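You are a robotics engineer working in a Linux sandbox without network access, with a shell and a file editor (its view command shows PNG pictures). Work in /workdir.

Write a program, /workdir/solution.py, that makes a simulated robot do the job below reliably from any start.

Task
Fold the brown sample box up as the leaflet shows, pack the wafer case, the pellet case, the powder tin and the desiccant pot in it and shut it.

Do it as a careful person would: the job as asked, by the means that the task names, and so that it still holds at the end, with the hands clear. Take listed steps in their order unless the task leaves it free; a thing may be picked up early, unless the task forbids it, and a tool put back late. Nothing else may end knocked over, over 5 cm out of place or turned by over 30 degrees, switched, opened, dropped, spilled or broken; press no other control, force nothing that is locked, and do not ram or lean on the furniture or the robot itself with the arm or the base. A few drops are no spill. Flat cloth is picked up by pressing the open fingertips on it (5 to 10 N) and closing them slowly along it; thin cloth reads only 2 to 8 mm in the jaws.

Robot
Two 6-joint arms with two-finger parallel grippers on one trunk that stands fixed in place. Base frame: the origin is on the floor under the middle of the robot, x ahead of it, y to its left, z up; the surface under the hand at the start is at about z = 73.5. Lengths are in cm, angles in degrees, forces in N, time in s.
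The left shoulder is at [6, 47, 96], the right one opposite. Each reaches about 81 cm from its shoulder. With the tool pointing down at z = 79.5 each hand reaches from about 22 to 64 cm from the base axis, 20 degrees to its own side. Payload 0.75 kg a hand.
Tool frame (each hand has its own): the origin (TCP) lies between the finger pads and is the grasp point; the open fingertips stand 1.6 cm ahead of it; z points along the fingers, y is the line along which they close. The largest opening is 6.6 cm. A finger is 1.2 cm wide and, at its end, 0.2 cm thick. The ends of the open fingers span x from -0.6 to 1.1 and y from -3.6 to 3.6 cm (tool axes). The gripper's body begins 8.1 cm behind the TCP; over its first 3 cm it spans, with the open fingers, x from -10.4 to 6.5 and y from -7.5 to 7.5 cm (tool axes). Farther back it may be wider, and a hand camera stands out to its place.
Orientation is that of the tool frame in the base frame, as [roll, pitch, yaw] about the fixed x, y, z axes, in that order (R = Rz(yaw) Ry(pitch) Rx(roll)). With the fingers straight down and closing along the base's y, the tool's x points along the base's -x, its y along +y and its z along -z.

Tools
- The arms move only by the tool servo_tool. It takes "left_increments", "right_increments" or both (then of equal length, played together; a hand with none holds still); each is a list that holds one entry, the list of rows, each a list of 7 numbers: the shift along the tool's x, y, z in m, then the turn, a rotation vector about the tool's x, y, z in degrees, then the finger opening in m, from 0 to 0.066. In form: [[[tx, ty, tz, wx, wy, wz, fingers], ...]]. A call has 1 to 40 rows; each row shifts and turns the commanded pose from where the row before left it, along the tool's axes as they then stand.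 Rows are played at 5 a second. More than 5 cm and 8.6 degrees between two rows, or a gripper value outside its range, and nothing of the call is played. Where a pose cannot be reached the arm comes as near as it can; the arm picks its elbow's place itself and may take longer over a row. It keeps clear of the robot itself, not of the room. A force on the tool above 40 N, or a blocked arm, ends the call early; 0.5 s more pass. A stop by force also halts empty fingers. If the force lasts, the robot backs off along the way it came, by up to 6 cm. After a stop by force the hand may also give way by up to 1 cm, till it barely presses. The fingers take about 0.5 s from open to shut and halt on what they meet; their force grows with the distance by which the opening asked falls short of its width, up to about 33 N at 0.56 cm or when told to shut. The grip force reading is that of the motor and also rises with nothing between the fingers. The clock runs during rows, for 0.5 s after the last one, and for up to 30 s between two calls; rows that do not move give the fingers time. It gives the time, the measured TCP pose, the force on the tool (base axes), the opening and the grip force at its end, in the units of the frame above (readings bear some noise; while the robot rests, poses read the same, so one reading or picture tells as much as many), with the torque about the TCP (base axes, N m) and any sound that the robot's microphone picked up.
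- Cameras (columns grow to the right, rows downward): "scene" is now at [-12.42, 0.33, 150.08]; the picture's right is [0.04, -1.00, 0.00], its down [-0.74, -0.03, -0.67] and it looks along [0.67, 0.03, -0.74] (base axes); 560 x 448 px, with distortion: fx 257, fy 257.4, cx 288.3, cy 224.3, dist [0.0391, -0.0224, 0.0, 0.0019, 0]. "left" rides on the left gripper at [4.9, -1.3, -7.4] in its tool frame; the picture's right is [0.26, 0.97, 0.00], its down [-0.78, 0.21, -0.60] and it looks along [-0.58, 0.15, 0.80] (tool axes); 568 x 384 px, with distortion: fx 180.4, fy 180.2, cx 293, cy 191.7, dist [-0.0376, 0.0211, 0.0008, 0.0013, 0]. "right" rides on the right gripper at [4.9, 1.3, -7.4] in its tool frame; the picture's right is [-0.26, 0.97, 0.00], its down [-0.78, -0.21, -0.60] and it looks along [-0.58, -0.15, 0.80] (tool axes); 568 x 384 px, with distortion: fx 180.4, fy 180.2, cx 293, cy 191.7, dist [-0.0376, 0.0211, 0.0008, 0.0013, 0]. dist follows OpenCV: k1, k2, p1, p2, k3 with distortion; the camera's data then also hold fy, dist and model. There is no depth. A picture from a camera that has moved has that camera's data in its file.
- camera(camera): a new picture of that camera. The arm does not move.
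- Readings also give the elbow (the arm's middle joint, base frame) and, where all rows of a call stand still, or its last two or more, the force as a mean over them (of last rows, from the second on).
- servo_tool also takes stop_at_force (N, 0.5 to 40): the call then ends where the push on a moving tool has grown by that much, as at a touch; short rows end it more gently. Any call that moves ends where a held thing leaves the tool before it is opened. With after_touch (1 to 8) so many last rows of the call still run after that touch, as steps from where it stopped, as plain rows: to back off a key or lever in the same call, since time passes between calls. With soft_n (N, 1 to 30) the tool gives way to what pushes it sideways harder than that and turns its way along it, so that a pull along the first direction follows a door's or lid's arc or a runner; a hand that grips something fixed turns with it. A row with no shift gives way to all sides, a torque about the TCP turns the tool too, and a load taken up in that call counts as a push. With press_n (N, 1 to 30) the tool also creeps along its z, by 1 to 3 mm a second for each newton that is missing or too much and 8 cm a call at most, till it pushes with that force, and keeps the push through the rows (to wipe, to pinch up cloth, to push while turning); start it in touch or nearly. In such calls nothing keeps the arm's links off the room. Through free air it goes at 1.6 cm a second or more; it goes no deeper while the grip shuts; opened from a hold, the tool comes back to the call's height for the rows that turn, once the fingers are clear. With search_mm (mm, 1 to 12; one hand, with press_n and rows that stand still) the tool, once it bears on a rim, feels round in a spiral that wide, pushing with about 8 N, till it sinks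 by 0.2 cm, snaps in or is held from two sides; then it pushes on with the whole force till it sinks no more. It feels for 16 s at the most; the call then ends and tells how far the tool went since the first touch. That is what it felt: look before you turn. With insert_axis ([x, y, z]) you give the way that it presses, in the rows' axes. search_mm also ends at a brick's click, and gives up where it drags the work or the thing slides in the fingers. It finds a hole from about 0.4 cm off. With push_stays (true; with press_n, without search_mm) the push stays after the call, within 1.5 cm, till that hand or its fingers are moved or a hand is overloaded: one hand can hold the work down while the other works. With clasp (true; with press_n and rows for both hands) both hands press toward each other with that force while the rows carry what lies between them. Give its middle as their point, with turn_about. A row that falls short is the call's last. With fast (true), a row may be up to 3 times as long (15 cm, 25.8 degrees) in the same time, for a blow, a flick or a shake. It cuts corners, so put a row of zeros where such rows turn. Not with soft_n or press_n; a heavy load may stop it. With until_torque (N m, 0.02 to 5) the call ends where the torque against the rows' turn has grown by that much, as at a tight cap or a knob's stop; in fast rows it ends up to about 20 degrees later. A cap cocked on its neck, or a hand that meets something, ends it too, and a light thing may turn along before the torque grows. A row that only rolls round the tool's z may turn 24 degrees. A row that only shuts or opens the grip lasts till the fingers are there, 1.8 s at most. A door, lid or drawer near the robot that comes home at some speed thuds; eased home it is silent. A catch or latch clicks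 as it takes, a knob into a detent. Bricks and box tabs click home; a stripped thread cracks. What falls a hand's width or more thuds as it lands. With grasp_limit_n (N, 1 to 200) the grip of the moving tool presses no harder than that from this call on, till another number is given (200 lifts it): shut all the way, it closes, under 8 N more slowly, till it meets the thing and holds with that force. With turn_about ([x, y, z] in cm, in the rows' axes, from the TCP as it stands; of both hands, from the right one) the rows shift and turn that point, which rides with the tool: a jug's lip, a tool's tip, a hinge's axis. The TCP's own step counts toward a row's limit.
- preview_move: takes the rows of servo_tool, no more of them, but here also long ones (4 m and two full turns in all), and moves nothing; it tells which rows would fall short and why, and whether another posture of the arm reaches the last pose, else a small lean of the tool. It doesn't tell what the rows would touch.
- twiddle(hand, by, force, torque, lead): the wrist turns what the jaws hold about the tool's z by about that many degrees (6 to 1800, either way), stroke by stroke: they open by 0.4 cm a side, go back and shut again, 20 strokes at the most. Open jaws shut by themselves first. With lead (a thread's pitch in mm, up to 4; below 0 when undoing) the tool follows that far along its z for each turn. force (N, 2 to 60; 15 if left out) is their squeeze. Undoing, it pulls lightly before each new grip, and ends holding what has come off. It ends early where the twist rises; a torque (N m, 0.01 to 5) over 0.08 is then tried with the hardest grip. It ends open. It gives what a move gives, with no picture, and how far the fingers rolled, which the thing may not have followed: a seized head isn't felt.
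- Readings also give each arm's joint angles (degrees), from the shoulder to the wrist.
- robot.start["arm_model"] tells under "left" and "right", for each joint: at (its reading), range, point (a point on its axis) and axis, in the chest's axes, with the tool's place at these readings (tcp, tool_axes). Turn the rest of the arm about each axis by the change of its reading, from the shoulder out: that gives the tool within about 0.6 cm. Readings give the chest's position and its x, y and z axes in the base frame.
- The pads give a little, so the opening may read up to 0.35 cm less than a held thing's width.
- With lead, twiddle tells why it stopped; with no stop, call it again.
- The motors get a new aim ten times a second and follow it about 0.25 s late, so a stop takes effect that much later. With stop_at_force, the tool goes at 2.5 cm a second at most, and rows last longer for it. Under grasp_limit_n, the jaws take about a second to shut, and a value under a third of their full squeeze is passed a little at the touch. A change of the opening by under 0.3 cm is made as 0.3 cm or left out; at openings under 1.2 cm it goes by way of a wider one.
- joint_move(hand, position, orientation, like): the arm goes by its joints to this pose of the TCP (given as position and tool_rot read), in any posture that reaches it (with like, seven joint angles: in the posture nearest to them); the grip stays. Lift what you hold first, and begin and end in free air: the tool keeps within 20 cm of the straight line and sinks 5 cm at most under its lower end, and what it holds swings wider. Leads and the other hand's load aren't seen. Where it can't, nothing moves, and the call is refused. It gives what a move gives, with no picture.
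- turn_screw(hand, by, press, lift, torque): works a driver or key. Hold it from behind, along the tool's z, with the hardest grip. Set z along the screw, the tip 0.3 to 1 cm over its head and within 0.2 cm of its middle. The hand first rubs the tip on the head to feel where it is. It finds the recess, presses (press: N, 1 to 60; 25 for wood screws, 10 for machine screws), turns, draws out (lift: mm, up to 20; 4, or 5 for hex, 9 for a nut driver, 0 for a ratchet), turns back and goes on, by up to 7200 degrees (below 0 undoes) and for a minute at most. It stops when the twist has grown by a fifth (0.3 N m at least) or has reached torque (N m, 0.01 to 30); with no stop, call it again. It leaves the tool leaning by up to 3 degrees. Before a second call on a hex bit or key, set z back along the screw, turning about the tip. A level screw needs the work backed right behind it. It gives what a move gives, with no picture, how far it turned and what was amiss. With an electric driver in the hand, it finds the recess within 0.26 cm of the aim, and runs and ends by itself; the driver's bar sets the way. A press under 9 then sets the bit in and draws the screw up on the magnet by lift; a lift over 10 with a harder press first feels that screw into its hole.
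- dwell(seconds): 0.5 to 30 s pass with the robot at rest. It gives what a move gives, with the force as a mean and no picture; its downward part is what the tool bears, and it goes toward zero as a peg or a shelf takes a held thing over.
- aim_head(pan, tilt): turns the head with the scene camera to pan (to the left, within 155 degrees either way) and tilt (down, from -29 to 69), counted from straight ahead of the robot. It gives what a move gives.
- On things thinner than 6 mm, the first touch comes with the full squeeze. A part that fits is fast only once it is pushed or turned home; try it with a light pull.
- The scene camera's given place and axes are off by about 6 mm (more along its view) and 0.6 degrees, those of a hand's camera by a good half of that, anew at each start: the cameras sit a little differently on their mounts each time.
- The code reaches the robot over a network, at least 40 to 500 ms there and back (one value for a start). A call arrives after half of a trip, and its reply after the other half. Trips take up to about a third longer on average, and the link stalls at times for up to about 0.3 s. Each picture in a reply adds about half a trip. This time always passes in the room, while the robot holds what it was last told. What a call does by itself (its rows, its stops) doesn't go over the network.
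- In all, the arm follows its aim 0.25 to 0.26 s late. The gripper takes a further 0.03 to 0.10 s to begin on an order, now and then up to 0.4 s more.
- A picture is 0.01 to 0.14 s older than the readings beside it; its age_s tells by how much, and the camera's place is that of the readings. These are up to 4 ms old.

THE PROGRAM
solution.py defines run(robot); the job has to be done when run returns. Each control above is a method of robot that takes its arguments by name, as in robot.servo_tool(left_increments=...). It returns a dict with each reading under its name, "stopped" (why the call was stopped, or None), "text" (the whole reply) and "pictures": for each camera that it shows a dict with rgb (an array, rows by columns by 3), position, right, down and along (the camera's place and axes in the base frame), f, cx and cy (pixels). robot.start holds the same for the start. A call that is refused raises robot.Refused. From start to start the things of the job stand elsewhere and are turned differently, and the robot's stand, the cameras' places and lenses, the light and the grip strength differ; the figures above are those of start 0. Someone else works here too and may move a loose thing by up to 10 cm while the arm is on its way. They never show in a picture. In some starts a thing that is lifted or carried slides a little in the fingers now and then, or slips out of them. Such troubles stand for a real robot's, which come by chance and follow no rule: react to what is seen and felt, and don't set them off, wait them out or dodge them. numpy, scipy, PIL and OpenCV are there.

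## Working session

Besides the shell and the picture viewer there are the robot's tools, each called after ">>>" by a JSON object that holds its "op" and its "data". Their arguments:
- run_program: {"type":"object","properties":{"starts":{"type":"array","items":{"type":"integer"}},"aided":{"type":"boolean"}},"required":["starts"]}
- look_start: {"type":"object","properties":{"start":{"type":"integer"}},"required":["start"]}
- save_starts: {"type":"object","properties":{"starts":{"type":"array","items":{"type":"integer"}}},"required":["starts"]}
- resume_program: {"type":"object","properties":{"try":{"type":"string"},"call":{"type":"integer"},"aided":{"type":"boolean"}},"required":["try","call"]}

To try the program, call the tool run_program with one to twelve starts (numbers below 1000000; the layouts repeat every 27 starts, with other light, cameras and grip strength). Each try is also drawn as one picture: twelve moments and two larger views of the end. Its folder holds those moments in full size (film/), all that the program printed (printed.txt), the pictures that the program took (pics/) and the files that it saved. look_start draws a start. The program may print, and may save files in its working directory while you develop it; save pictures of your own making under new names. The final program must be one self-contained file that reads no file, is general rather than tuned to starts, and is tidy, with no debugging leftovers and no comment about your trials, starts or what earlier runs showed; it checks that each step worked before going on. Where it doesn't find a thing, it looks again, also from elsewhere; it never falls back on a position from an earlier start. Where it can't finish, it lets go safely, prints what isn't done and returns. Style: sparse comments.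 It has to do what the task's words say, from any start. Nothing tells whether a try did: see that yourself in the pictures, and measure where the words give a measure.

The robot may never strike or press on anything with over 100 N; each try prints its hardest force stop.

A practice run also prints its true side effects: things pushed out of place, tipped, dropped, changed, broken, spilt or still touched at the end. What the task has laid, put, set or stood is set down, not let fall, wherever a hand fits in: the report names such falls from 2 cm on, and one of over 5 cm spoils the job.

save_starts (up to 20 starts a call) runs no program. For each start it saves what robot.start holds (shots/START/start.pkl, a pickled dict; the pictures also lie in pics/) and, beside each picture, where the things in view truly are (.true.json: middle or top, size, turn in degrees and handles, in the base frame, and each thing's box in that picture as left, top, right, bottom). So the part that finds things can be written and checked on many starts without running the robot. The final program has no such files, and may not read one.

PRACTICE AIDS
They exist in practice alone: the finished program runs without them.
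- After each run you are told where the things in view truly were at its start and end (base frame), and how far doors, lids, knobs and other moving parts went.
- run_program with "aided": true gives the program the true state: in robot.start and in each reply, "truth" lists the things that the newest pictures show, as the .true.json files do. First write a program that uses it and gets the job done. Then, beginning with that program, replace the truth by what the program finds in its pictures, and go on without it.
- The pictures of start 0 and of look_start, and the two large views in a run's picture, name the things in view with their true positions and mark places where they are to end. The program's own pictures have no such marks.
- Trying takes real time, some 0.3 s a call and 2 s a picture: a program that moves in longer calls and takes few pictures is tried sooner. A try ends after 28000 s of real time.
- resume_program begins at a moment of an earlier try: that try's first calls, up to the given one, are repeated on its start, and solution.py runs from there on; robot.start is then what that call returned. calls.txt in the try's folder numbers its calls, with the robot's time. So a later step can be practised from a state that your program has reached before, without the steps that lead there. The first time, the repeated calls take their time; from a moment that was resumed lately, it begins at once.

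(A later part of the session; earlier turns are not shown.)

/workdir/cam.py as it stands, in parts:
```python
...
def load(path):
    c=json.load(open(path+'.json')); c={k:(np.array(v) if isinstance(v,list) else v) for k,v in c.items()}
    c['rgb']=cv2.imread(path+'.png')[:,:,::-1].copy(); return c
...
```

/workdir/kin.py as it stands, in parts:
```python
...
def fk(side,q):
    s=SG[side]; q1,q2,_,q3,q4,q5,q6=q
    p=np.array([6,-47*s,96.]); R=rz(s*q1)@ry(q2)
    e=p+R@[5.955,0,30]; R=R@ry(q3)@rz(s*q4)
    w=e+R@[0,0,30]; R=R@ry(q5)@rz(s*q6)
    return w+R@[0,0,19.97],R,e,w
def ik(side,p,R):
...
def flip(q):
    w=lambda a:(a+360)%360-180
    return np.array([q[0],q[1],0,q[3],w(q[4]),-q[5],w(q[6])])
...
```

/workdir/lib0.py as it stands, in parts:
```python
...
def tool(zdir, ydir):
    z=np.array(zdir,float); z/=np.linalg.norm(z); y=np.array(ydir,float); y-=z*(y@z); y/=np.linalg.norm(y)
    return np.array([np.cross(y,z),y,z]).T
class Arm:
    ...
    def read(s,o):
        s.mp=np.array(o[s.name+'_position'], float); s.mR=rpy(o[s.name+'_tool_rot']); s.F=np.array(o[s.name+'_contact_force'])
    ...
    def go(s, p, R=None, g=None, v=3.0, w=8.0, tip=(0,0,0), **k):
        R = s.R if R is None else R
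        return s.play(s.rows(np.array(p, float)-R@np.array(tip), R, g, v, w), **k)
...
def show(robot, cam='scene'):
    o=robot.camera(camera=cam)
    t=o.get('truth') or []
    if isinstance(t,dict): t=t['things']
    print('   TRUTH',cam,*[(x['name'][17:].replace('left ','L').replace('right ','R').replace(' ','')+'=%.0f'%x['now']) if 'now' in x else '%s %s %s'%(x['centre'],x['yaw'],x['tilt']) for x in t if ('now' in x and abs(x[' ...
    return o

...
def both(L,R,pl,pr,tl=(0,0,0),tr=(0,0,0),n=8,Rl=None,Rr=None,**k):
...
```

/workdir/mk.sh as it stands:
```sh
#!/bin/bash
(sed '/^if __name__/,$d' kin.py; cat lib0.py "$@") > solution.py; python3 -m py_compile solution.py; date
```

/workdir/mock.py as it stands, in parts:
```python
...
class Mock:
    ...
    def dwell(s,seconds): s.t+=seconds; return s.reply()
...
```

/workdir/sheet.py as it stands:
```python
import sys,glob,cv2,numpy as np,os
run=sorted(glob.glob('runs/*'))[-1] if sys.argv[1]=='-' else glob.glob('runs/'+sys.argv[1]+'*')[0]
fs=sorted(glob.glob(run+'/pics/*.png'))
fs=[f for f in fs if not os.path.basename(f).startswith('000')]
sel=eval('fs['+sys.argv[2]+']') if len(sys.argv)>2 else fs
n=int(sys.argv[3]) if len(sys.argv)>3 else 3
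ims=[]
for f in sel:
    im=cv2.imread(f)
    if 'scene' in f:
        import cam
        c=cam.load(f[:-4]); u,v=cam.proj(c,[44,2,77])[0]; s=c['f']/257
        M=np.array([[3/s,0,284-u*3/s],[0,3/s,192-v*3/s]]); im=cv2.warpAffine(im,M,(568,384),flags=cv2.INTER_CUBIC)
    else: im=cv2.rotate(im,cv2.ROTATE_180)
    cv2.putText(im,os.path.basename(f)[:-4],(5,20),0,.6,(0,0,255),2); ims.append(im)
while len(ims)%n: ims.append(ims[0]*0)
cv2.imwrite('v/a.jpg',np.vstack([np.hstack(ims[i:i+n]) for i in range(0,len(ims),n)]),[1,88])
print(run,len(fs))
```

```bash
cd /workdir; python3 sheet.py - 1:16:2 4; sed -n 10,30p $(ls -d runs/* | tail -1)/printed.txt
```

```text
runs/008_start23 16
14.7 l cmd [39.86  4.82 81.37] err [-0.08  0.29  0.17] [ 0.3  0.  -0.4] F [-4.   5.4  2.9] T [0.08, 0.11, -0.16] gap 0.0 m 35  
16.9 l cmd [39.86  4.82 73.67] err [ 0.46 -0.43  1.66] [-1.2 -0.6  0.1] F [-5.8  7.6 17.6] T [0.01, 0.19, -0.17] gap 0.0 m 25  
19.3 r cmd [25.31 -8.38 87.5 ] err [ 0.07  0.04 -0.32] [-0.3  0.4 -0.3] F [ 1.   6.3 -4.1] T [0.07, 0.12, 0.06] gap 6.57 m 54  
20.6 r cmd [25.31 -8.38 75.5 ] err [0.26 0.18 8.73] [ 0.7 -0.2 -0.4] F [-0.8  0.9  1.9] T [-0.08, -0.11, -0.14] gap 6.57 m 34  right hand out of reach, approached as far as the arm can: row 3 (row 3: the arm would meet the robot's body; short by 0.5 cm and 0.0 degrees)
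21.4 r cmd [29.81 -8.38 75.5 ] err [-4.27  0.16  8.55] [ 0.6 -0.3 -0.4] F [0.2 0.  3.2] T [-0.06, -0.12, -0.14] gap 6.57 m 33  right hand out of reach, approached as far as the arm can: row 1 (row 1: the arm would meet the robot's body; short by 0.8 cm and 0.0 degrees)
   TRUTH right [40.2, -1.8, 73.6] 0.0 0 walltop=1
22.4 r cmd [29.79 -8.43 77.  ] err [-4.26  0.2   7.04] [ 0.  -0.   0.1] F [-0.2  0.6  3.1] T [-0.04, -0.11, -0.18] gap 6.57 m 36  right hand out of reach, approached as far as the arm can: row 1 (row 1: the arm would meet the robot's body; short by 0.5 cm and 0.0 degrees)
   TRUTH right [40.3, -1.8, 73.6] 0.0 0 walltop=1
23.4 r cmd [29.79 -8.43 78.  ] err [-4.26  0.19  6.02] [0. 0. 0.] F [-0.8 -0.7  2.8] T [-0.03, -0.07, -0.17] gap 6.57 m 38  right hand out of reach, approached as far as the arm can: row 1 (row 1: the arm would meet the robot's body; short by 0.5 cm and 0.0 degrees)
   TRUTH right [40.3, -1.8, 73.6] 0.0 0 walltop=1
24.3 r cmd [29.79 -8.43 79.  ] err [-4.26  0.18  5.01] [-0.1  0.1  0. ] F [-0.6 -0.1  2.5] T [-0.05, -0.07, -0.14] gap 6.57 m 39  right hand out of reach, approached as far as the arm can: row 1 (row 1: the arm would meet the robot's body; short by 0.4 cm and 0.0 degrees)
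   TRUTH right [40.3, -1.8, 73.6] 0.0 0 walltop=1
25.3 r cmd [29.79 -8.42 80.  ] err [-4.25  0.15  3.98] [0. 0. 0.] F [-0.3 -0.4  2.1] T [-0.05, -0.06, -0.12] gap 6.57 m 41  right hand out of reach, approached as far as the arm can: row 1 (row 1: the arm would meet the robot's body; short by 0.5 cm and 0.0 degrees)
   TRUTH right [40.3, -1.8, 73.6] 0.0 0 walltop=1
26.3 r cmd [30.29 -8.42 81.  ] err [-4.75  0.18  2.98] [ 0.1 -0.1  0.1] F [-0.1  0.7  2.2] T [-0.03, -0.06, -0.16] gap 6.57 m 43  right hand out of reach, approached as far as the arm can: row 1 (row 1: the arm would meet the robot's body; short by 0.4 cm and 0.0 degrees)
   TRUTH right [40.3, -1.8, 73.6] 0.0 0 walltop=1
27.3 r cmd [30.29 -8.42 76.5 ] err [-4.76  0.17  7.47] [-0.1 -0.   0. ] F [-0.3  0.3  2.9] T [-0.05, -0.09, -0.15] gap 6.57 m 35  right hand out of reach, approached as far as the arm can: row 1 (row 1: the arm would meet the robot's body; short by 0.5 cm and 0.0 degrees)
   TRUTH right [40.3, -1.8, 73.6] 0.0 0 walltop=1
28.3 r cmd [30.29 -8.42 81.01] err [-4.76  0.16  2.94] [-0.   0.1  0. ] F [-0.2  0.   2.6] T [-0.09, -0.04, -0.16] gap 6.57 m 43  right hand out of reach, approached as far as the arm can: row 1 (row 1: the arm would meet the robot's body; short by 0.5 cm and 0.0 degrees)
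29.1 r cmd [31.79 -8.42 81.5 ] err [-6.26  0.15  2.44] [0. 0. 0.] F [-0.8 -0.1  1.9] T [-0.05, -0.11, -0.16] gap 6.57 m 43  right hand out of reach, approached as far as the arm can: row 1 (row 1: the arm would meet the robot's body; short by 0.5 cm and 0.0 degrees)
   TRUTH right [40.3, -1.9, 73.6] 0.0 0 walltop=1
```

View /workdir/v/a.jpg

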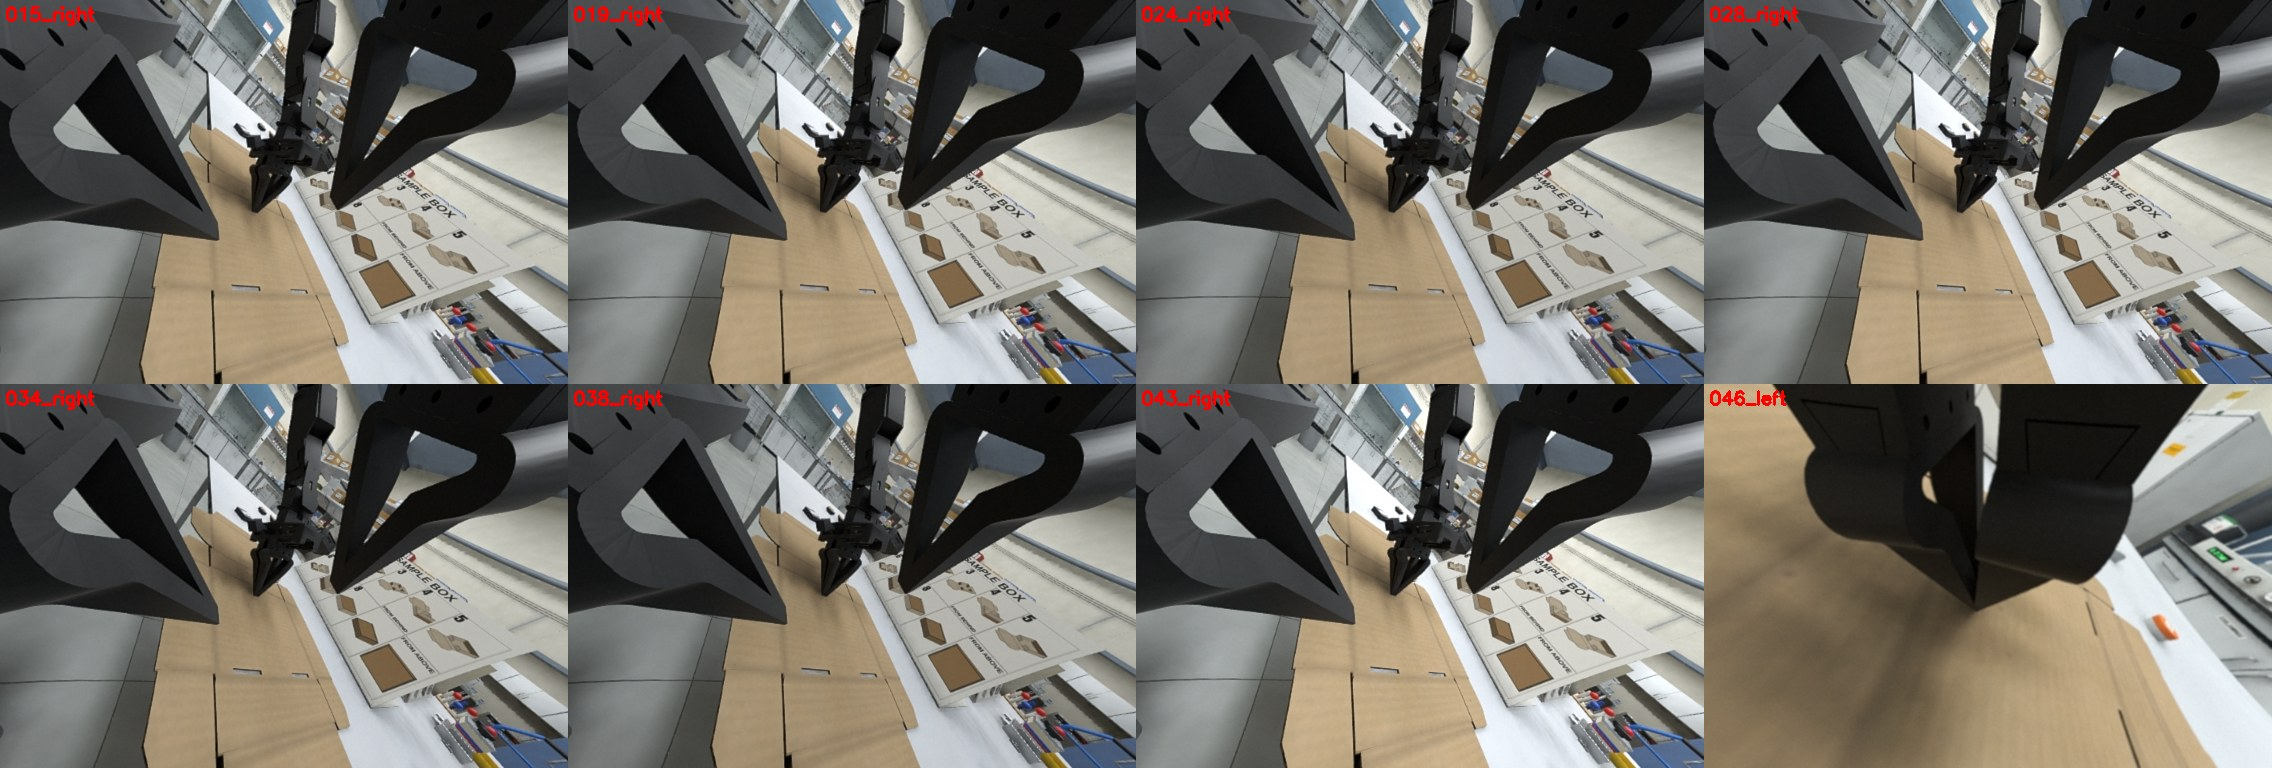

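```bash
cd /workdir; cat > armfit.py <<'E'
import pickle,sys,glob
from kin import *
np.set_printoptions(precision=2,suppress=True,linewidth=200)
def recs(f):
    with open(f,'rb') as h:
        while True:
            try: yield pickle.load(h)
            except EOFError: return
IDX=[0,1,3,4,5,6]
def jac(side,q):
    p,R,_,_=fk(side,q); J=[]
    for i in IDX:
        d=np.array(q,float); d[i]+=1e-3; p2,R2,_,_=fk(side,d)
        J.append(np.r_[(p2-p)/100,Rot.from_matrix(R2@R.T).as_rotvec()]/np.radians(1e-3))
    return np.array(J).T
def near(side,p,R,q0):
    q=ik(side,p,R)
    if q is None: return None
    return min([x+360*np.round((q0-x)/360) for x in(q,flip(q))],key=lambda x:np.abs(x-q0).sum())
if __name__=='__main__':
  D=[]
  for f in sys.argv[1:]:
    for n,p,R,o in recs(f):
        q=np.array(o[n+'_joint angles']); qc=near(n,p,R,q)
        if qc is None or np.linalg.norm(p-o[n+'_position'])>2.5 or 'out of reach' in str(o.keys()): continue
        tau=jac(n,q).T@np.r_[o[n+'_contact_force'],o[n+'_wrist_torque']]
        D.append(np.r_[(q-qc)[IDX],tau]); print(n[0],o['time'],(q-qc)[IDX],tau)
  D=np.array(D)
  for j in range(6): print(j,np.polyfit(D[:,j],D[:,6+j],1),np.corrcoef(D[:,j],D[:,6+j])[0,1])
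E
python3 armfit.py runs/007*/log.pkl runs/008*/log.pkl | awk 'NR<24 || length($0)<60'
```

```text
l 2.7 [ 0.14 -0.4   0.12 -0.19  0.5  -0.13] [ 0.16 -0.56  0.54 -0.06  0.55 -0.04]
r 5.3 [ 0.03 -0.47 -0.28  0.18  0.67  0.16] [ 0.08 -0.97 -0.03 -0.02  0.35 -0.03]
l 7.5 [-0.06 -1.07 -0.2  -0.04  0.65 -0.08] [ 0.04 -4.3   0.1  -0.07  1.07 -0.08]
r 7.5 [-0.07 -1.2  -0.5   0.33  1.16  0.24] [-0.3  -6.52 -0.63 -0.03  1.29 -0.04]
l 10.6 [-1.18 -0.57 -1.   -0.13 -0.24 -0.46] [-1.65 -4.14 -4.44 -0.08 -1.74 -0.06]
r 10.6 [-1.33 -0.96 -1.39  0.41 -0.01 -0.36] [-1.56 -5.47 -5.45 -0.06 -1.96 -0.08]
l 12.8 [-0.18  0.85  0.32  0.2  -0.19 -0.48] [ 0.22  1.67 -0.18  0.1  -0.53  0.05]
r 12.8 [ 0.07  0.95  0.41  0.52 -0.09 -0.45] [-0.17  2.19  1.29 -0.03  0.09  0.08]
l 14.7 [-0.25 -0.6   0.79 -0.16 -0.12 -0.12] [ 0.07 -0.3   1.75 -0.11  1.18  0.02]
l 16.9 [-0.05 -1.66  0.02 -0.39  0.15  0.58] [ 0.27 -7.   -1.05  0.17  1.   -0.05]
r 29.3 [-0.14  0.04 -0.22  1.13 -0.04 -1.44] [-0.5  -0.32  1.48  0.17  0.49 -0.  ]
r 31.4 [ 0.02  0.56 -0.22 -0.42 -0.1   0.37] [ 0.52  0.53  0.76  0.06 -0.17 -0.06]
r 32.9 [ 0.34  0.47 -0.08 -0.32  0.31  0.62] [ 0.36  0.35  1.51  0.11  0.36 -0.09]
r 34.2 [ 0.31  0.09  0.07 -0.41  0.2   0.38] [ 0.15 -0.27  1.48  0.1   0.57 -0.08]
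r 35.9 [ 0.32  0.14  0.05 -0.69  0.19  0.78] [ 0.2  -0.39  1.28  0.08  0.53 -0.06]
r 53.6 [ 0.41 -1.69  0.95  0.69  0.22 -0.65] [-0.52  0.06  1.85  0.1   0.93 -0.04]
r 57.2 [-0.02 -0.17  0.08  0.44  0.01 -0.59] [ 0.38  0.82 -1.68 -0.16 -0.92  0.05]
l 2.6 [ 0.04 -0.4   0.12 -0.19  0.8  -0.03] [ 0.24 -0.03  1.76 -0.11  1.15 -0.03]
r 5.2 [ 0.13 -0.67  0.02  0.38  0.17 -0.34] [ 0.49 -0.91 -0.53  0.1   0.03 -0.03]
l 7.4 [-0.06 -0.97 -0.4  -0.14  1.05  0.02] [-0.03 -3.88  0.15 -0.1   1.   -0.08]
r 7.4 [-0.07 -1.4  -0.2   0.73  0.56 -0.46] [-0.4  -6.35 -1.12  0.03  0.92 -0.  ]
l 10.5 [-1.28 -0.47 -1.3  -0.23  0.16 -0.36] [-1.59 -4.57 -4.81 -0.05 -1.87 -0.06]
r 10.5 [-1.33 -0.96 -1.09  0.71 -0.41 -0.96] [-1.61 -6.14 -5.79 -0.07 -2.06 -0.1 ]
0 [1.14 0.04] 0.8291300887444443
1 [ 3.11 -0.6 ] 0.8146237789960068
2 [ 3.35 -0.01] 0.8525911478444248
3 [-0.01 -0.01] -0.050605674798602986
4 [ 1.56 -0.26] 0.6238287413096092
5 [-0.04 -0.04] -0.3652556500915094
```

```bash
cd /workdir; cat > exp4.py <<'E'
def run(robot):
    L, R = Arm(robot, 'left'), Arm(robot, 'right')
    TIP=(0,0,1.6)
    RL=tool([0.15,-0.3,-1],[.6,.8,0]); RR=tool([0.15,0.3,-1],[-.6,.8,0])
    L.go([44,14,80],RL,g=0,tip=TIP); R.go([44,-12,80],RR,g=0,tip=TIP)
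    both(L,R,[44,14,73],[44,-12,73],TIP,TIP)
    both(L,R,[39.5,14,73],[39.5,-12,73],TIP,TIP,n=12)
    both(L,R,[39.5,14,80],[39.5,-12,82],TIP,TIP)
    RL=tool([0.1,-0.6,-1],[.0,1,0])
    L.go([40,4,80],RL,tip=TIP); L.go([40,4,72.3],tip=TIP,v=1)
    T=(0,3.4,1.6)
    RR=tool([.47,0.3,-1],[-1,0,-.47])
    R.go([27.5,-8,84],RR,g=6.6,tip=T)
    R.go([27.5,-8,71.5],RR,tip=T,v=1.5)
    R.go([30,-8,71.5],RR,tip=T,v=.5)
    show(robot,'right')
    for x,z in ((30.7,72.5),(31.4,73.5),(32.1,74.5),(32.8,75.5),(33.5,76.5)):
        R.go([x,-8,z],tip=T,v=.5); show(robot,'right')
    R.go([27.5,-8,73],tip=T,v=.5); show(robot,'right')
    R.go([33.5,-8,76.5],tip=T,v=.5)
    for x,z in ((35,77),(36.5,77.5)):
        R.go([x,-8,z],tip=T,v=.5); show(robot,'right')
    R.go([29,-8,77],tip=T,v=.7); show(robot,'right')
    robot.dwell(seconds=10); show(robot,'right')
    R.go([38.5,-8,77.5],tip=T,v=.5); show(robot,'right')
    R.go([30,-8,77],tip=T,v=.7); show(robot,'right')
    show(robot,'left')
E
./mk.sh exp4.py; python3 mock.py 23 | grep -E "LIMIT|END" | head -5
```

```text
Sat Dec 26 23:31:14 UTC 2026
END 67.00000000000003 37
```

>>> {"op": "run_program", "data": {"starts": [23], "aided": true}}

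```text
start 23: the program ran to its end; ended at 63 s after 37 calls; force stops 0; side effects: courier box is still touched; picture: runs/009_start23/film.png
truly, at the start (base frame, cm): brown sample box middle [45.5, -1.0, 73.6], turned 0.0 degrees; wafer case middle [44.1, 40.0, 74.4], turned 31.0 degrees; brown sample box inside top [45.5, -0.8, 73.8], turned 0.0 degrees; pellet case middle [54.7, 34.2, 74.4], turned 41.0 degrees; powder tin middle [68.0, -25.0, 74.5], turned -76.0 degrees; desiccant pot middle [51.2, -26.5, 74.5], turned 132.0 degrees; brown sample box left front ear middle [35.0, -11.3, 73.6], turned to -0.0 degrees (shut 90.0, open 0.0); brown sample box left side middle [35.0, -1.1, 73.6], turned to -0.0 degrees (shut 90.0, open 0.0); brown sample box left lid wing middle [35.9, 18.9, 73.6], turned to 0.0 degrees (shut 90.0, open 0.0); brown sample box front wall middle [45.6, -11.1, 73.6], turned to -0.0 degrees (shut 90.0, open 0.0); brown sample box wall top middle [45.6, -13.8, 73.6], turned to -0.0 degrees (shut 90.0, open 0.0); brown sample box lid middle [45.4, 18.6, 73.6], turned to 0.0 degrees (shut 90.0, open 0.0); brown sample box inner wall middle [45.6, -16.5, 73.6], turned to 0.0 degrees (shut 90.0, open 0.0); brown sample box left back ear middle [34.9, 9.0, 73.6], turned to 0.0 degrees (shut 90.0, open 0.0); brown sample box lid flap middle [45.4, 27.7, 73.6], turned to 0.0 degrees (shut 90.0, open 0.0); brown sample box back wall middle [45.5, 9.1, 73.6], turned to -0.0 degrees (shut 90.0, open 0.0)
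truly, at the end (base frame, cm): brown sample box middle [42.0, -1.8, 73.7], turned 1.0 degrees; wafer case middle [44.1, 40.0, 74.4], turned 31.0 degrees; brown sample box inside top [42.0, -1.6, 73.9], turned 1.0 degrees; powder tin middle [68.0, -25.0, 74.5], turned -76.0 degrees; desiccant pot middle [51.2, -26.5, 74.5], turned 132.0 degrees; brown sample box back wall middle [41.8, 8.3, 73.7], turned to 0.4 degrees (shut 90.0, open 0.0); brown sample box left front ear middle [31.7, -12.3, 73.4], turned to 0.0 degrees (shut 90.0, open 0.0); brown sample box front wall middle [42.2, -11.9, 73.8], turned to -0.3 degrees (shut 90.0, open 0.0); brown sample box left back ear middle [31.2, 8.0, 73.4], turned to 2.4 degrees (shut 90.0, open 0.0); brown sample box wall top middle [42.2, -14.6, 73.8], turned to 0.6 degrees (shut 90.0, open 0.0); brown sample box left side middle [31.4, -2.0, 73.4], turned to -10.7 degrees (shut 90.0, open 0.0); brown sample box inner wall middle [42.3, -17.3, 73.8], turned to -0.0 degrees (shut 90.0, open 0.0); brown sample box right back ear middle [52.3, 8.4, 73.7], turned to 0.3 degrees (shut 90.0, open 0.0); brown sample box right side middle [52.5, -1.6, 73.7], turned to 1.4 degrees (shut 90.0, open 0.0); brown sample box lid middle [41.6, 17.8, 73.7], turned to -0.2 degrees (shut 90.0, open 0.0); brown sample box left lid wing middle [32.0, 17.9, 73.8], turned to 0.2 degrees (shut 90.0, open 0.0)
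truly, parts that move: brown sample box left front ear turns from 90 (shut) to 0 (open) degrees: -0 at the start, -0 to 0.1 on the way, 0 at the end; brown sample box left side turns from 90 (shut) to 0 (open) degrees: -0 at the start, -59.1 to 0.2 on the way, -10.7 at the end; brown sample box left lid wing turns from 90 (shut) to 0 (open) degrees: 0 at the start, 0 to 0.2 on the way, 0.2 at the end; brown sample box front wall turns from 90 (shut) to 0 (open) degrees: -0 at the start, -0.3 to 0.2 on the way, -0.3 at the end; brown sample box wall top turns from 90 (shut) to 0 (open) degrees: -0 at the start, -0 to 0.7 on the way, 0.6 at the end; brown sample box lid turns from 90 (shut) to 0 (open) degrees: 0 at the start, -0.3 to 0 on the way, -0.2 at the end; brown sample box inner wall turns from 90 (shut) to 0 (open) degrees: 0 at the start, 0 to 0 on the way, -0 at the end; brown sample box left back ear turns from 90 (shut) to 0 (open) degrees: 0 at the start, 0 to 4.8 on the way, 2.4 at the end
0] 0.0 3 backwall=1 Lside=-58 walltop=1 Lbackear=4 Rside=3
26.0 r cmd [33.82 -8.42 76.34] err [-2.47  0.35 -1.35] [-1.2  1.5  2. ] F [-8.8 -2.  -3.2] T [-0.07, 0.34, 0.0] gap 6.6 m 38  
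   TRUTH right [41.6, -1.9, 74.0] 0.0 2 backwall=1 Lside=-52 walltop=1 Lbackear=4 Rside=2
27.4 r cmd [34.52 -8.42 77.34] err [-2.25  0.65 -0.83] [-0.6  1.1  1.9] F [-8.3 -1.1  0.7] T [-0.03, 0.35, -0.02] gap 6.6 m 39  
   TRUTH right [41.8, -1.8, 73.8] 1.0 1 backwall=1 Lside=-28 walltop=1 Lbackear=3 Rside=2
28.7 r cmd [35.22 -8.42 78.34] err [-0.39 -0.52 -0.9 ] [-0.9  0.7  0. ] F [ 0.5  0.3 -5.3] T [0.12, 0.02, 0.14] gap 6.57 m 40  
   TRUTH right [42.0, -1.8, 73.8] 1.0 1 backwall=0 walltop=1 Lbackear=2 Lside=-13 Rside=1
30.1 r cmd [35.92 -8.42 79.34] err [-0.47 -0.4  -0.94] [-0.8  0.8  0.1] F [ 0.  -0.1 -5.7] T [0.15, -0.03, 0.11] gap 6.57 m 41  
   TRUTH right [42.0, -1.8, 73.8] 1.0 1 backwall=0 walltop=1 Lbackear=2 Lside=-13 Rside=1
33.7 r cmd [29.92 -8.42 75.84] err [0.41 0.11 0.68] [ 0.7 -0.4 -0.4] F [0.4 1.  2.4] T [-0.12, -0.03, -0.18] gap 6.57 m 39  
   TRUTH right [42.0, -1.8, 73.8] 1.0 1 backwall=0 Lside=-12 Lbackear=2 walltop=1 Rside=1
37.3 r cmd [35.92 -8.42 79.34] err [-0.51 -0.44 -0.97] [-0.8  0.8  0.1] F [ 0.3 -0.3 -5. ] T [0.16, 0.01, 0.11] gap 6.57 m 41  
38.7 r cmd [37.42 -8.42 79.84] err [-0.4  -0.24 -0.47] [-0.4  0.5  0.1] F [-1.7 -2.  -2.3] T [0.14, -0.04, 0.07] gap 6.57 m 40  
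   TRUTH right [42.0, -1.8, 73.7] 1.0 1 backwall=0 walltop=1 Lbackear=2 Lside=-12 Rside=1
40.3 r cmd [38.92 -8.42 80.34] err [-0.31 -0.1   0.06] [0.2 0.2 0.1] F [-2.7 -4.2  0.7] T [0.11, -0.1, 0.09] gap 6.57 m 40  
   TRUTH right [42.0, -1.8, 73.7] 1.0 1 backwall=0 walltop=1 Lbackear=2 Lside=-12 Rside=1
43.3 r cmd [31.42 -8.42 79.84] err [ 0.06 -0.24 -0.54] [-0.6  0.3 -0.4] F [ 3.2  6.3 -4.1] T [-0.13, 0.02, -0.11] gap 6.57 m 44  
   TRUTH right [42.0, -1.8, 73.7] 1.0 1 backwall=0 Lbackear=2 Lside=-12 walltop=1 Rside=1
   TRUTH right [42.0, -1.8, 73.7] 1.0 0 Lbackear=2 Lside=-11 walltop=1 Rside=1
58.8 r cmd [40.92 -8.42 80.34] err [-0.39 -0.1   0.28] [0.2 0.1 0.2] F [-3.8 -5.1  1.6] T [0.12, -0.14, 0.08] gap 6.57 m 38  
   TRUTH right [42.0, -1.8, 73.7] 1.0 0 walltop=1 Lbackear=2 Lside=-11 Rside=1
62.2 r cmd [32.42 -8.42 79.84] err [ 0.1  -0.31 -0.49] [-0.7  0.3 -0.2] F [ 3.8  6.5 -4. ] T [-0.12, 0.03, -0.14] gap 6.57 m 44  
   TRUTH right [42.0, -1.8, 73.7] 1.0 0 Lbackear=2 walltop=1 Lside=-11 Rside=1
   TRUTH left [42.0, -1.8, 73.7] 1.0 0 Lbackear=2 walltop=1 Lside=-11 Rside=1
```

```bash
cd /workdir; python3 sheet.py - 0:16:2 4; sed -n 11,26p $(ls -d runs/* | tail -1)/printed.txt | cut -c1-220
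```

```text
runs/009_start23 14
18.9 r cmd [29.92 -8.42 86.84] err [ 0.12 -0.06 -0.49] [-0.5  0.4 -0.4] F [ 3.3  6.1 -2.4] T [-0.15, 0.04, -0.11] gap 6.57 m 55  
21.4 r cmd [29.92 -8.42 74.34] err [0.29 0.11 1.12] [ 0.3 -1.1  0.3] F [-6.  -8.9 18. ] T [-0.63, 0.4, -0.05] gap 6.53 m 36  
23.2 r cmd [32.42 -8.42 74.34] err [-1.32  0.27  0.4 ] [-0.5 -0.2  1.9] F [-14.4 -13.1  17. ] T [-0.71, 0.41, -0.02] gap 6.6 m 35  
   TRUTH right [41.6, -1.9, 74.0] 0.0 3 backwall=1 Lside=-59 walltop=1 Lbackear=5 Rside=3
24.6 r cmd [33.12 -8.42 75.34] err [-1.85  0.33 -0.55] [-0.7  0.8  1.9] F [-9.6 -6.3  4.2] T [-0.15, 0.39, 0.08] gap 6.6 m 36  
   TRUTH right [41.6, -1.9, 74.0] 0.0 3 backwall=1 Lside=-58 walltop=1 Lbackear=4 Rside=3
26.0 r cmd [33.82 -8.42 76.34] err [-2.47  0.35 -1.35] [-1.2  1.5  2. ] F [-8.8 -2.  -3.2] T [-0.07, 0.34, 0.0] gap 6.6 m 38  
   TRUTH right [41.6, -1.9, 74.0] 0.0 2 backwall=1 Lside=-52 walltop=1 Lbackear=4 Rside=2
27.4 r cmd [34.52 -8.42 77.34] err [-2.25  0.65 -0.83] [-0.6  1.1  1.9] F [-8.3 -1.1  0.7] T [-0.03, 0.35, -0.02] gap 6.6 m 39  
   TRUTH right [41.8, -1.8, 73.8] 1.0 1 backwall=1 Lside=-28 walltop=1 Lbackear=3 Rside=2
28.7 r cmd [35.22 -8.42 78.34] err [-0.39 -0.52 -0.9 ] [-0.9  0.7  0. ] F [ 0.5  0.3 -5.3] T [0.12, 0.02, 0.14] gap 6.57 m 40  
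   TRUTH right [42.0, -1.8, 73.8] 1.0 1 backwall=0 walltop=1 Lbackear=2 Lside=-13 Rside=1
30.1 r cmd [35.92 -8.42 79.34] err [-0.47 -0.4  -0.94] [-0.8  0.8  0.1] F [ 0.  -0.1 -5.7] T [0.15, -0.03, 0.11] gap 6.57 m 41  
   TRUTH right [42.0, -1.8, 73.8] 1.0 1 backwall=0 walltop=1 Lbackear=2 Lside=-13 Rside=1
33.7 r cmd [29.92 -8.42 75.84] err [0.41 0.11 0.68] [ 0.7 -0.4 -0.4] F [0.4 1.  2.4] T [-0.12, -0.03, -0.18] gap 6.57 m 39  
   TRUTH right [42.0, -1.8, 73.8] 1.0 1 backwall=0 Lside=-12 Lbackear=2 walltop=1 Rside=1
```

View /workdir/v/a.jpg

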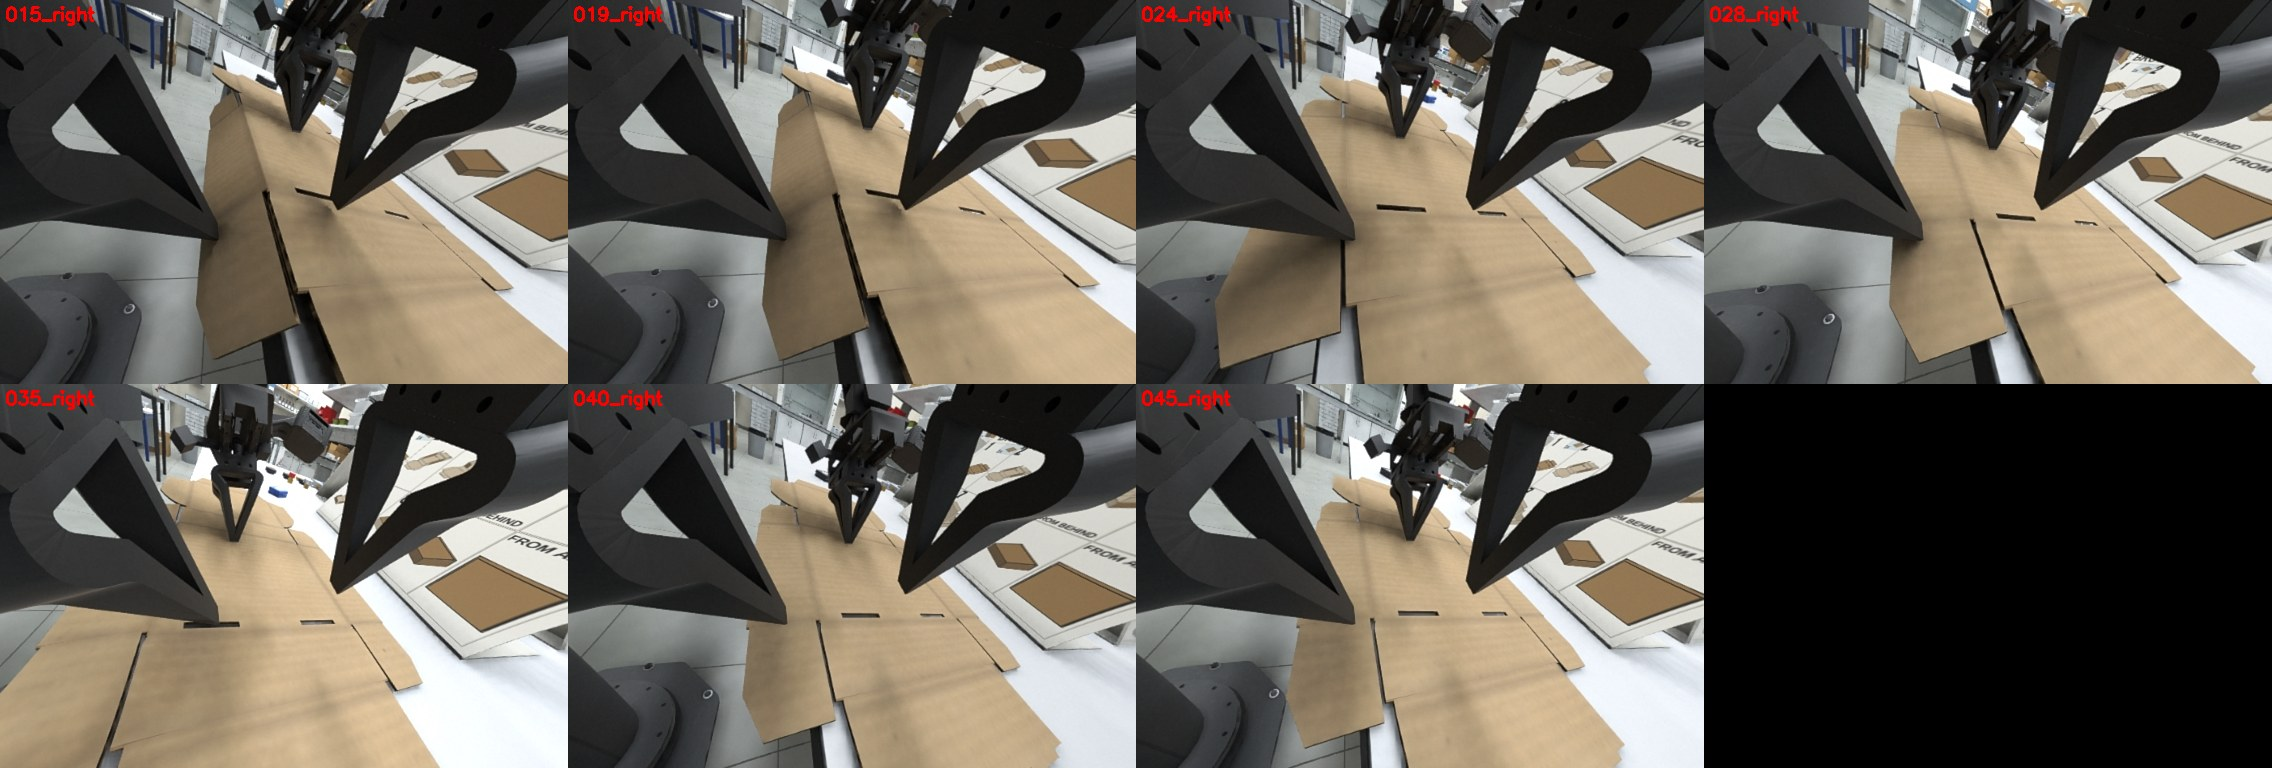

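```bash
cd /workdir; python3 - <<'E'
s=open('exp4.py').read()
s=s[:s.index("    R.go([27.5,-8,84]")]+'''    R.go([26,-8,84],RR,g=6.6,tip=T)
    R.go([26,-8,72],RR,tip=T,v=1.5)
    show(robot,'right')
    R.go([29.5,-8,72],RR,tip=T,v=.5)
    show(robot,'right')
    for x,z in ((30.7,73.5),(32.1,75.5),(33.5,77)):
        R.go([x,-8,z],tip=T,v=.5); show(robot,'right')
    R.go([27.5,-8,74],tip=T,v=.5); show(robot,'right')
    R.go([33.5,-8,77],tip=T,v=.5)
    for x,z in ((35,77.5),(36.5,77.5)):
        R.go([x,-8,z],tip=T,v=.5); show(robot,'right')
    R.go([28,-8,76],tip=T,v=.7); show(robot,'right')
    R.go([38.5,-8,77.5],tip=T,v=.5); show(robot,'right')
    R.go([29,-8,76],tip=T,v=.7); show(robot,'right')
    robot.dwell(seconds=10); show(robot,'right')
'''
open('exp4.py','w').write(s)
E
./mk.sh exp4.py; python3 mock.py 23 | grep -E "LIMIT|END" | head -5
```

```text
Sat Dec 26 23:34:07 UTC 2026
END 66.4 33
```

>>> {"op": "run_program", "data": {"starts": [23], "aided": true}}

```text
start 23: the program ran to its end; ended at 62 s after 33 calls; force stops 0; side effects: courier box is still touched; picture: runs/010_start23/film.png
truly, at the start (base frame, cm): brown sample box middle [45.5, -1.0, 73.6], turned 0.0 degrees; wafer case middle [44.1, 40.0, 74.4], turned 31.0 degrees; brown sample box inside top [45.5, -0.8, 73.8], turned 0.0 degrees; pellet case middle [54.7, 34.2, 74.4], turned 41.0 degrees; powder tin middle [68.0, -25.0, 74.5], turned -76.0 degrees; desiccant pot middle [51.2, -26.5, 74.5], turned 132.0 degrees; brown sample box left front ear middle [35.0, -11.3, 73.6], turned to -0.0 degrees (shut 90.0, open 0.0); brown sample box left side middle [35.0, -1.1, 73.6], turned to -0.0 degrees (shut 90.0, open 0.0); brown sample box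 left lid wing middle [35.9, 18.9, 73.6], turned to 0.0 degrees (shut 90.0, open 0.0); brown sample box front wall middle [45.6, -11.1, 73.6], turned to -0.0 degrees (shut 90.0, open 0.0); brown sample box wall top middle [45.6, -13.8, 73.6], turned to -0.0 degrees (shut 90.0, open 0.0); brown sample box lid middle [45.4, 18.6, 73.6], turned to 0.0 degrees (shut 90.0, open 0.0); brown sample box inner wall middle [45.6, -16.5, 73.6], turned to 0.0 degrees (shut 90.0, open 0.0); brown sample box left back ear middle [34.9, 9.0, 73.6], turned to 0.0 degrees (shut 90.0, open 0.0); brown sample box lid flap middle [45.4, 27.7, 73.6], turned to 0.0 degrees (shut 90.0, open 0.0); brown sample box back wall middle [45.5, 9.1, 73.6], turned to -0.0 degrees (shut 90.0, open 0.0)
truly, at the end (base frame, cm): brown sample box middle [42.1, -1.8, 73.7], turned 1.0 degrees; wafer case middle [44.1, 40.0, 74.4], turned 31.0 degrees; brown sample box inside top [42.1, -1.6, 73.8], turned 1.0 degrees; pellet case middle [54.7, 34.2, 74.4], turned 41.0 degrees; powder tin middle [68.0, -25.0, 74.5], turned -76.0 degrees; desiccant pot middle [51.2, -26.5, 74.5], turned 132.0 degrees; brown sample box left front ear middle [31.7, -12.2, 73.6], turned to 0.0 degrees (shut 90.0, open 0.0); brown sample box back wall middle [42.0, 8.3, 73.7], turned to 0.2 degrees (shut 90.0, open 0.0); brown sample box front wall middle [42.2, -11.9, 73.7], turned to 0.2 degrees (shut 90.0, open 0.0); brown sample box left side middle [31.6, -1.9, 73.6], turned to -2.4 degrees (shut 90.0, open 0.0); brown sample box left back ear middle [31.5, 8.1, 73.7], turned to 2.4 degrees (shut 90.0, open 0.0); brown sample box wall top middle [42.2, -14.6, 73.7], turned to 0.6 degrees (shut 90.0, open 0.0); brown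 sample box inner wall middle [42.3, -17.3, 73.7], turned to -0.0 degrees (shut 90.0, open 0.0); brown sample box right back ear middle [52.6, 8.3, 73.7], turned to 0.1 degrees (shut 90.0, open 0.0); brown sample box right side middle [52.7, -1.7, 73.7], turned to 1.4 degrees (shut 90.0, open 0.0); brown sample box lid middle [42.0, 17.8, 73.7], turned to -0.2 degrees (shut 90.0, open 0.0)
truly, parts that move: brown sample box left front ear turns from 90 (shut) to 0 (open) degrees: -0 at the start, -0.1 to 0.2 on the way, 0 at the end; brown sample box left side turns from 90 (shut) to 0 (open) degrees: -0 at the start, -43.7 to 0.2 on the way, -2.4 at the end; brown sample box left lid wing turns from 90 (shut) to 0 (open) degrees: 0 at the start, 0 to 0.2 on the way, 0.2 at the end; brown sample box front wall turns from 90 (shut) to 0 (open) degrees: -0 at the start, -0.1 to 0.2 on the way, 0.2 at the end; brown sample box wall top turns from 90 (shut) to 0 (open) degrees: -0 at the start, -0 to 0.7 on the way, 0.6 at the end; brown sample box lid turns from 90 (shut) to 0 (open) degrees: 0 at the start, -0.2 to 0 on the way, -0.2 at the end; brown sample box inner wall turns from 90 (shut) to 0 (open) degrees: 0 at the start, 0 to 0 on the way, -0 at the end; brown sample box left back ear turns from 90 (shut) to 0 (open) degrees: 0 at the start, 0 to 4.8 on the way, 2.4 at the end
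7 m 38  right hand out of reach, approached as far as the arm can: row 7 (row 7: the arm would meet the robot's body; short by 1.0 cm and 0.0 degrees)
   TRUTH right [42.1, -1.8, 73.6] 0.0 0 walltop=1
23.5 r cmd [31.92 -8.42 74.84] err [-2.07 -0.02 -0.52] [-1.4  0.6  2.4] F [-15.3 -13.8  17.1] T [-0.61, 0.17, -0.23] gap 6.6 m 36  
   TRUTH right [41.8, -1.8, 74.0] 0.0 2 backwall=0 Lside=-44 Lbackear=5 walltop=1 Rside=2
25.1 r cmd [33.12 -8.42 76.34] err [-2.74  0.34 -1.64] [-1.5  1.6  2.6] F [-9.8 -3.2 -0.3] T [-0.08, 0.35, 0.01] gap 6.6 m 38  
   TRUTH right [41.8, -1.8, 74.0] 0.0 2 backwall=1 Lside=-42 Lbackear=5 walltop=1 Rside=2
26.9 r cmd [34.52 -8.42 78.34] err [-1.33  0.2  -1.27] [-0.8  1.1  1.1] F [-2.6  0.5 -2.1] T [0.11, 0.12, 0.02] gap 6.59 m 40  
   TRUTH right [42.1, -1.8, 73.7] 1.0 0 walltop=1 Lside=-9 Lbackear=3 Rside=1
28.8 r cmd [35.92 -8.42 79.84] err [-0.8  -0.42 -1.64] [-1.5  1.3  0.6] F [ 0.5  0.3 -5.4] T [0.11, -0.05, 0.12] gap 6.57 m 41  
   TRUTH right [42.1, -1.8, 73.7] 1.0 0 walltop=1 Lbackear=3 Lside=-7 Rside=1
32.4 r cmd [29.92 -8.42 76.84] err [ 0.43 -0.23 -0.39] [-0.4  0.  -0.4] F [3.  2.7 1.5] T [-0.21, -0.03, -0.1] gap 6.51 m 40  
   TRUTH right [42.1, -1.8, 73.7] 1.0 1 Lside=-11 Lbackear=3 walltop=1 Rside=1
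36.0 r cmd [35.92 -8.42 79.84] err [-0.71 -0.28 -1.25] [-1.1  1.   0.6] F [-0.7 -2.3 -2.7] T [0.14, -0.02, 0.09] gap 6.57 m 41  
37.4 r cmd [37.42 -8.42 80.34] err [-0.63 -0.23 -0.93] [-0.7  0.8  0.5] F [-3.1 -3.1 -1.7] T [0.14, -0.07, 0.11] gap 6.57 m 41  
   TRUTH right [42.1, -1.8, 73.7] 1.0 0 walltop=1 Lbackear=3 Lside=-7 Rside=1
38.8 r cmd [38.92 -8.42 80.34] err [-0.53 -0.02 -0.53] [-0.2  0.5  0.5] F [-3.7 -4.9  1.4] T [0.11, -0.09, 0.1] gap 6.57 m 40  
   TRUTH right [42.1, -1.8, 73.7] 1.0 0 walltop=1 Lbackear=3 Lside=-6 Rside=1
42.2 r cmd [30.42 -8.42 78.84] err [-0.2  -0.22 -1.09] [-1.1  0.7  0.1] F [ 3.5  6.5 -5.2] T [-0.04, 0.0, -0.14] gap 6.57 m 43  
   TRUTH right [42.1, -1.8, 73.7] 1.0 0 Lside=-6 Lbackear=3 walltop=1 Rside=1
47.3 r cmd [40.92 -8.42 80.34] err [-0.57 -0.02 -0.57] [-0.3  0.5  0.5] F [-4.  -5.5  2.5] T [0.12, -0.1, 0.1] gap 6.57 m 38  
   TRUTH right [42.1, -1.8, 73.7] 1.0 0 walltop=1 Lbackear=2 Lside=-5 Rside=1
50.9 r cmd [31.42 -8.42 78.84] err [-0.18 -0.25 -1.34] [-1.1  0.7  0.1] F [ 3.5  6.3 -3.9] T [-0.13, 0.02, -0.14] gap 6.57 m 43  
   TRUTH right [42.1, -1.8, 73.7] 1.0 0 Lside=-4 Lbackear=2 walltop=1 Rside=1
   TRUTH right [42.1, -1.8, 73.7] 1.0 0 Lside=-2 Lbackear=2 walltop=1 Rside=1
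```

```bash
cd /workdir; python3 sheet.py - 0:16:2 3; sed -n 11,19p $(ls -d runs/* | tail -1)/printed.txt | cut -c1-220
```

```text
runs/010_start23 12
18.9 r cmd [28.42 -8.42 86.84] err [ 0.13 -0.09 -0.49] [-0.6  0.2 -0.3] F [ 3.1  6.3 -3.7] T [-0.13, 0.04, -0.14] gap 6.57 m 56  
21.0 r cmd [28.42 -8.42 74.84] err [0.35 0.14 2.97] [ 0.6 -0.7 -0.4] F [1.1 0.4 2.2] T [-0.13, -0.05, -0.11] gap 6.57 m 38  right hand out of reach, approached as far as the arm can: row 7 (row 7: the arm would meet the 
   TRUTH right [42.1, -1.8, 73.6] 0.0 0 walltop=1
23.5 r cmd [31.92 -8.42 74.84] err [-2.07 -0.02 -0.52] [-1.4  0.6  2.4] F [-15.3 -13.8  17.1] T [-0.61, 0.17, -0.23] gap 6.6 m 36  
   TRUTH right [41.8, -1.8, 74.0] 0.0 2 backwall=0 Lside=-44 Lbackear=5 walltop=1 Rside=2
25.1 r cmd [33.12 -8.42 76.34] err [-2.74  0.34 -1.64] [-1.5  1.6  2.6] F [-9.8 -3.2 -0.3] T [-0.08, 0.35, 0.01] gap 6.6 m 38  
   TRUTH right [41.8, -1.8, 74.0] 0.0 2 backwall=1 Lside=-42 Lbackear=5 walltop=1 Rside=2
26.9 r cmd [34.52 -8.42 78.34] err [-1.33  0.2  -1.27] [-0.8  1.1  1.1] F [-2.6  0.5 -2.1] T [0.11, 0.12, 0.02] gap 6.59 m 40  
   TRUTH right [42.1, -1.8, 73.7] 1.0 0 walltop=1 Lside=-9 Lbackear=3 Rside=1
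```

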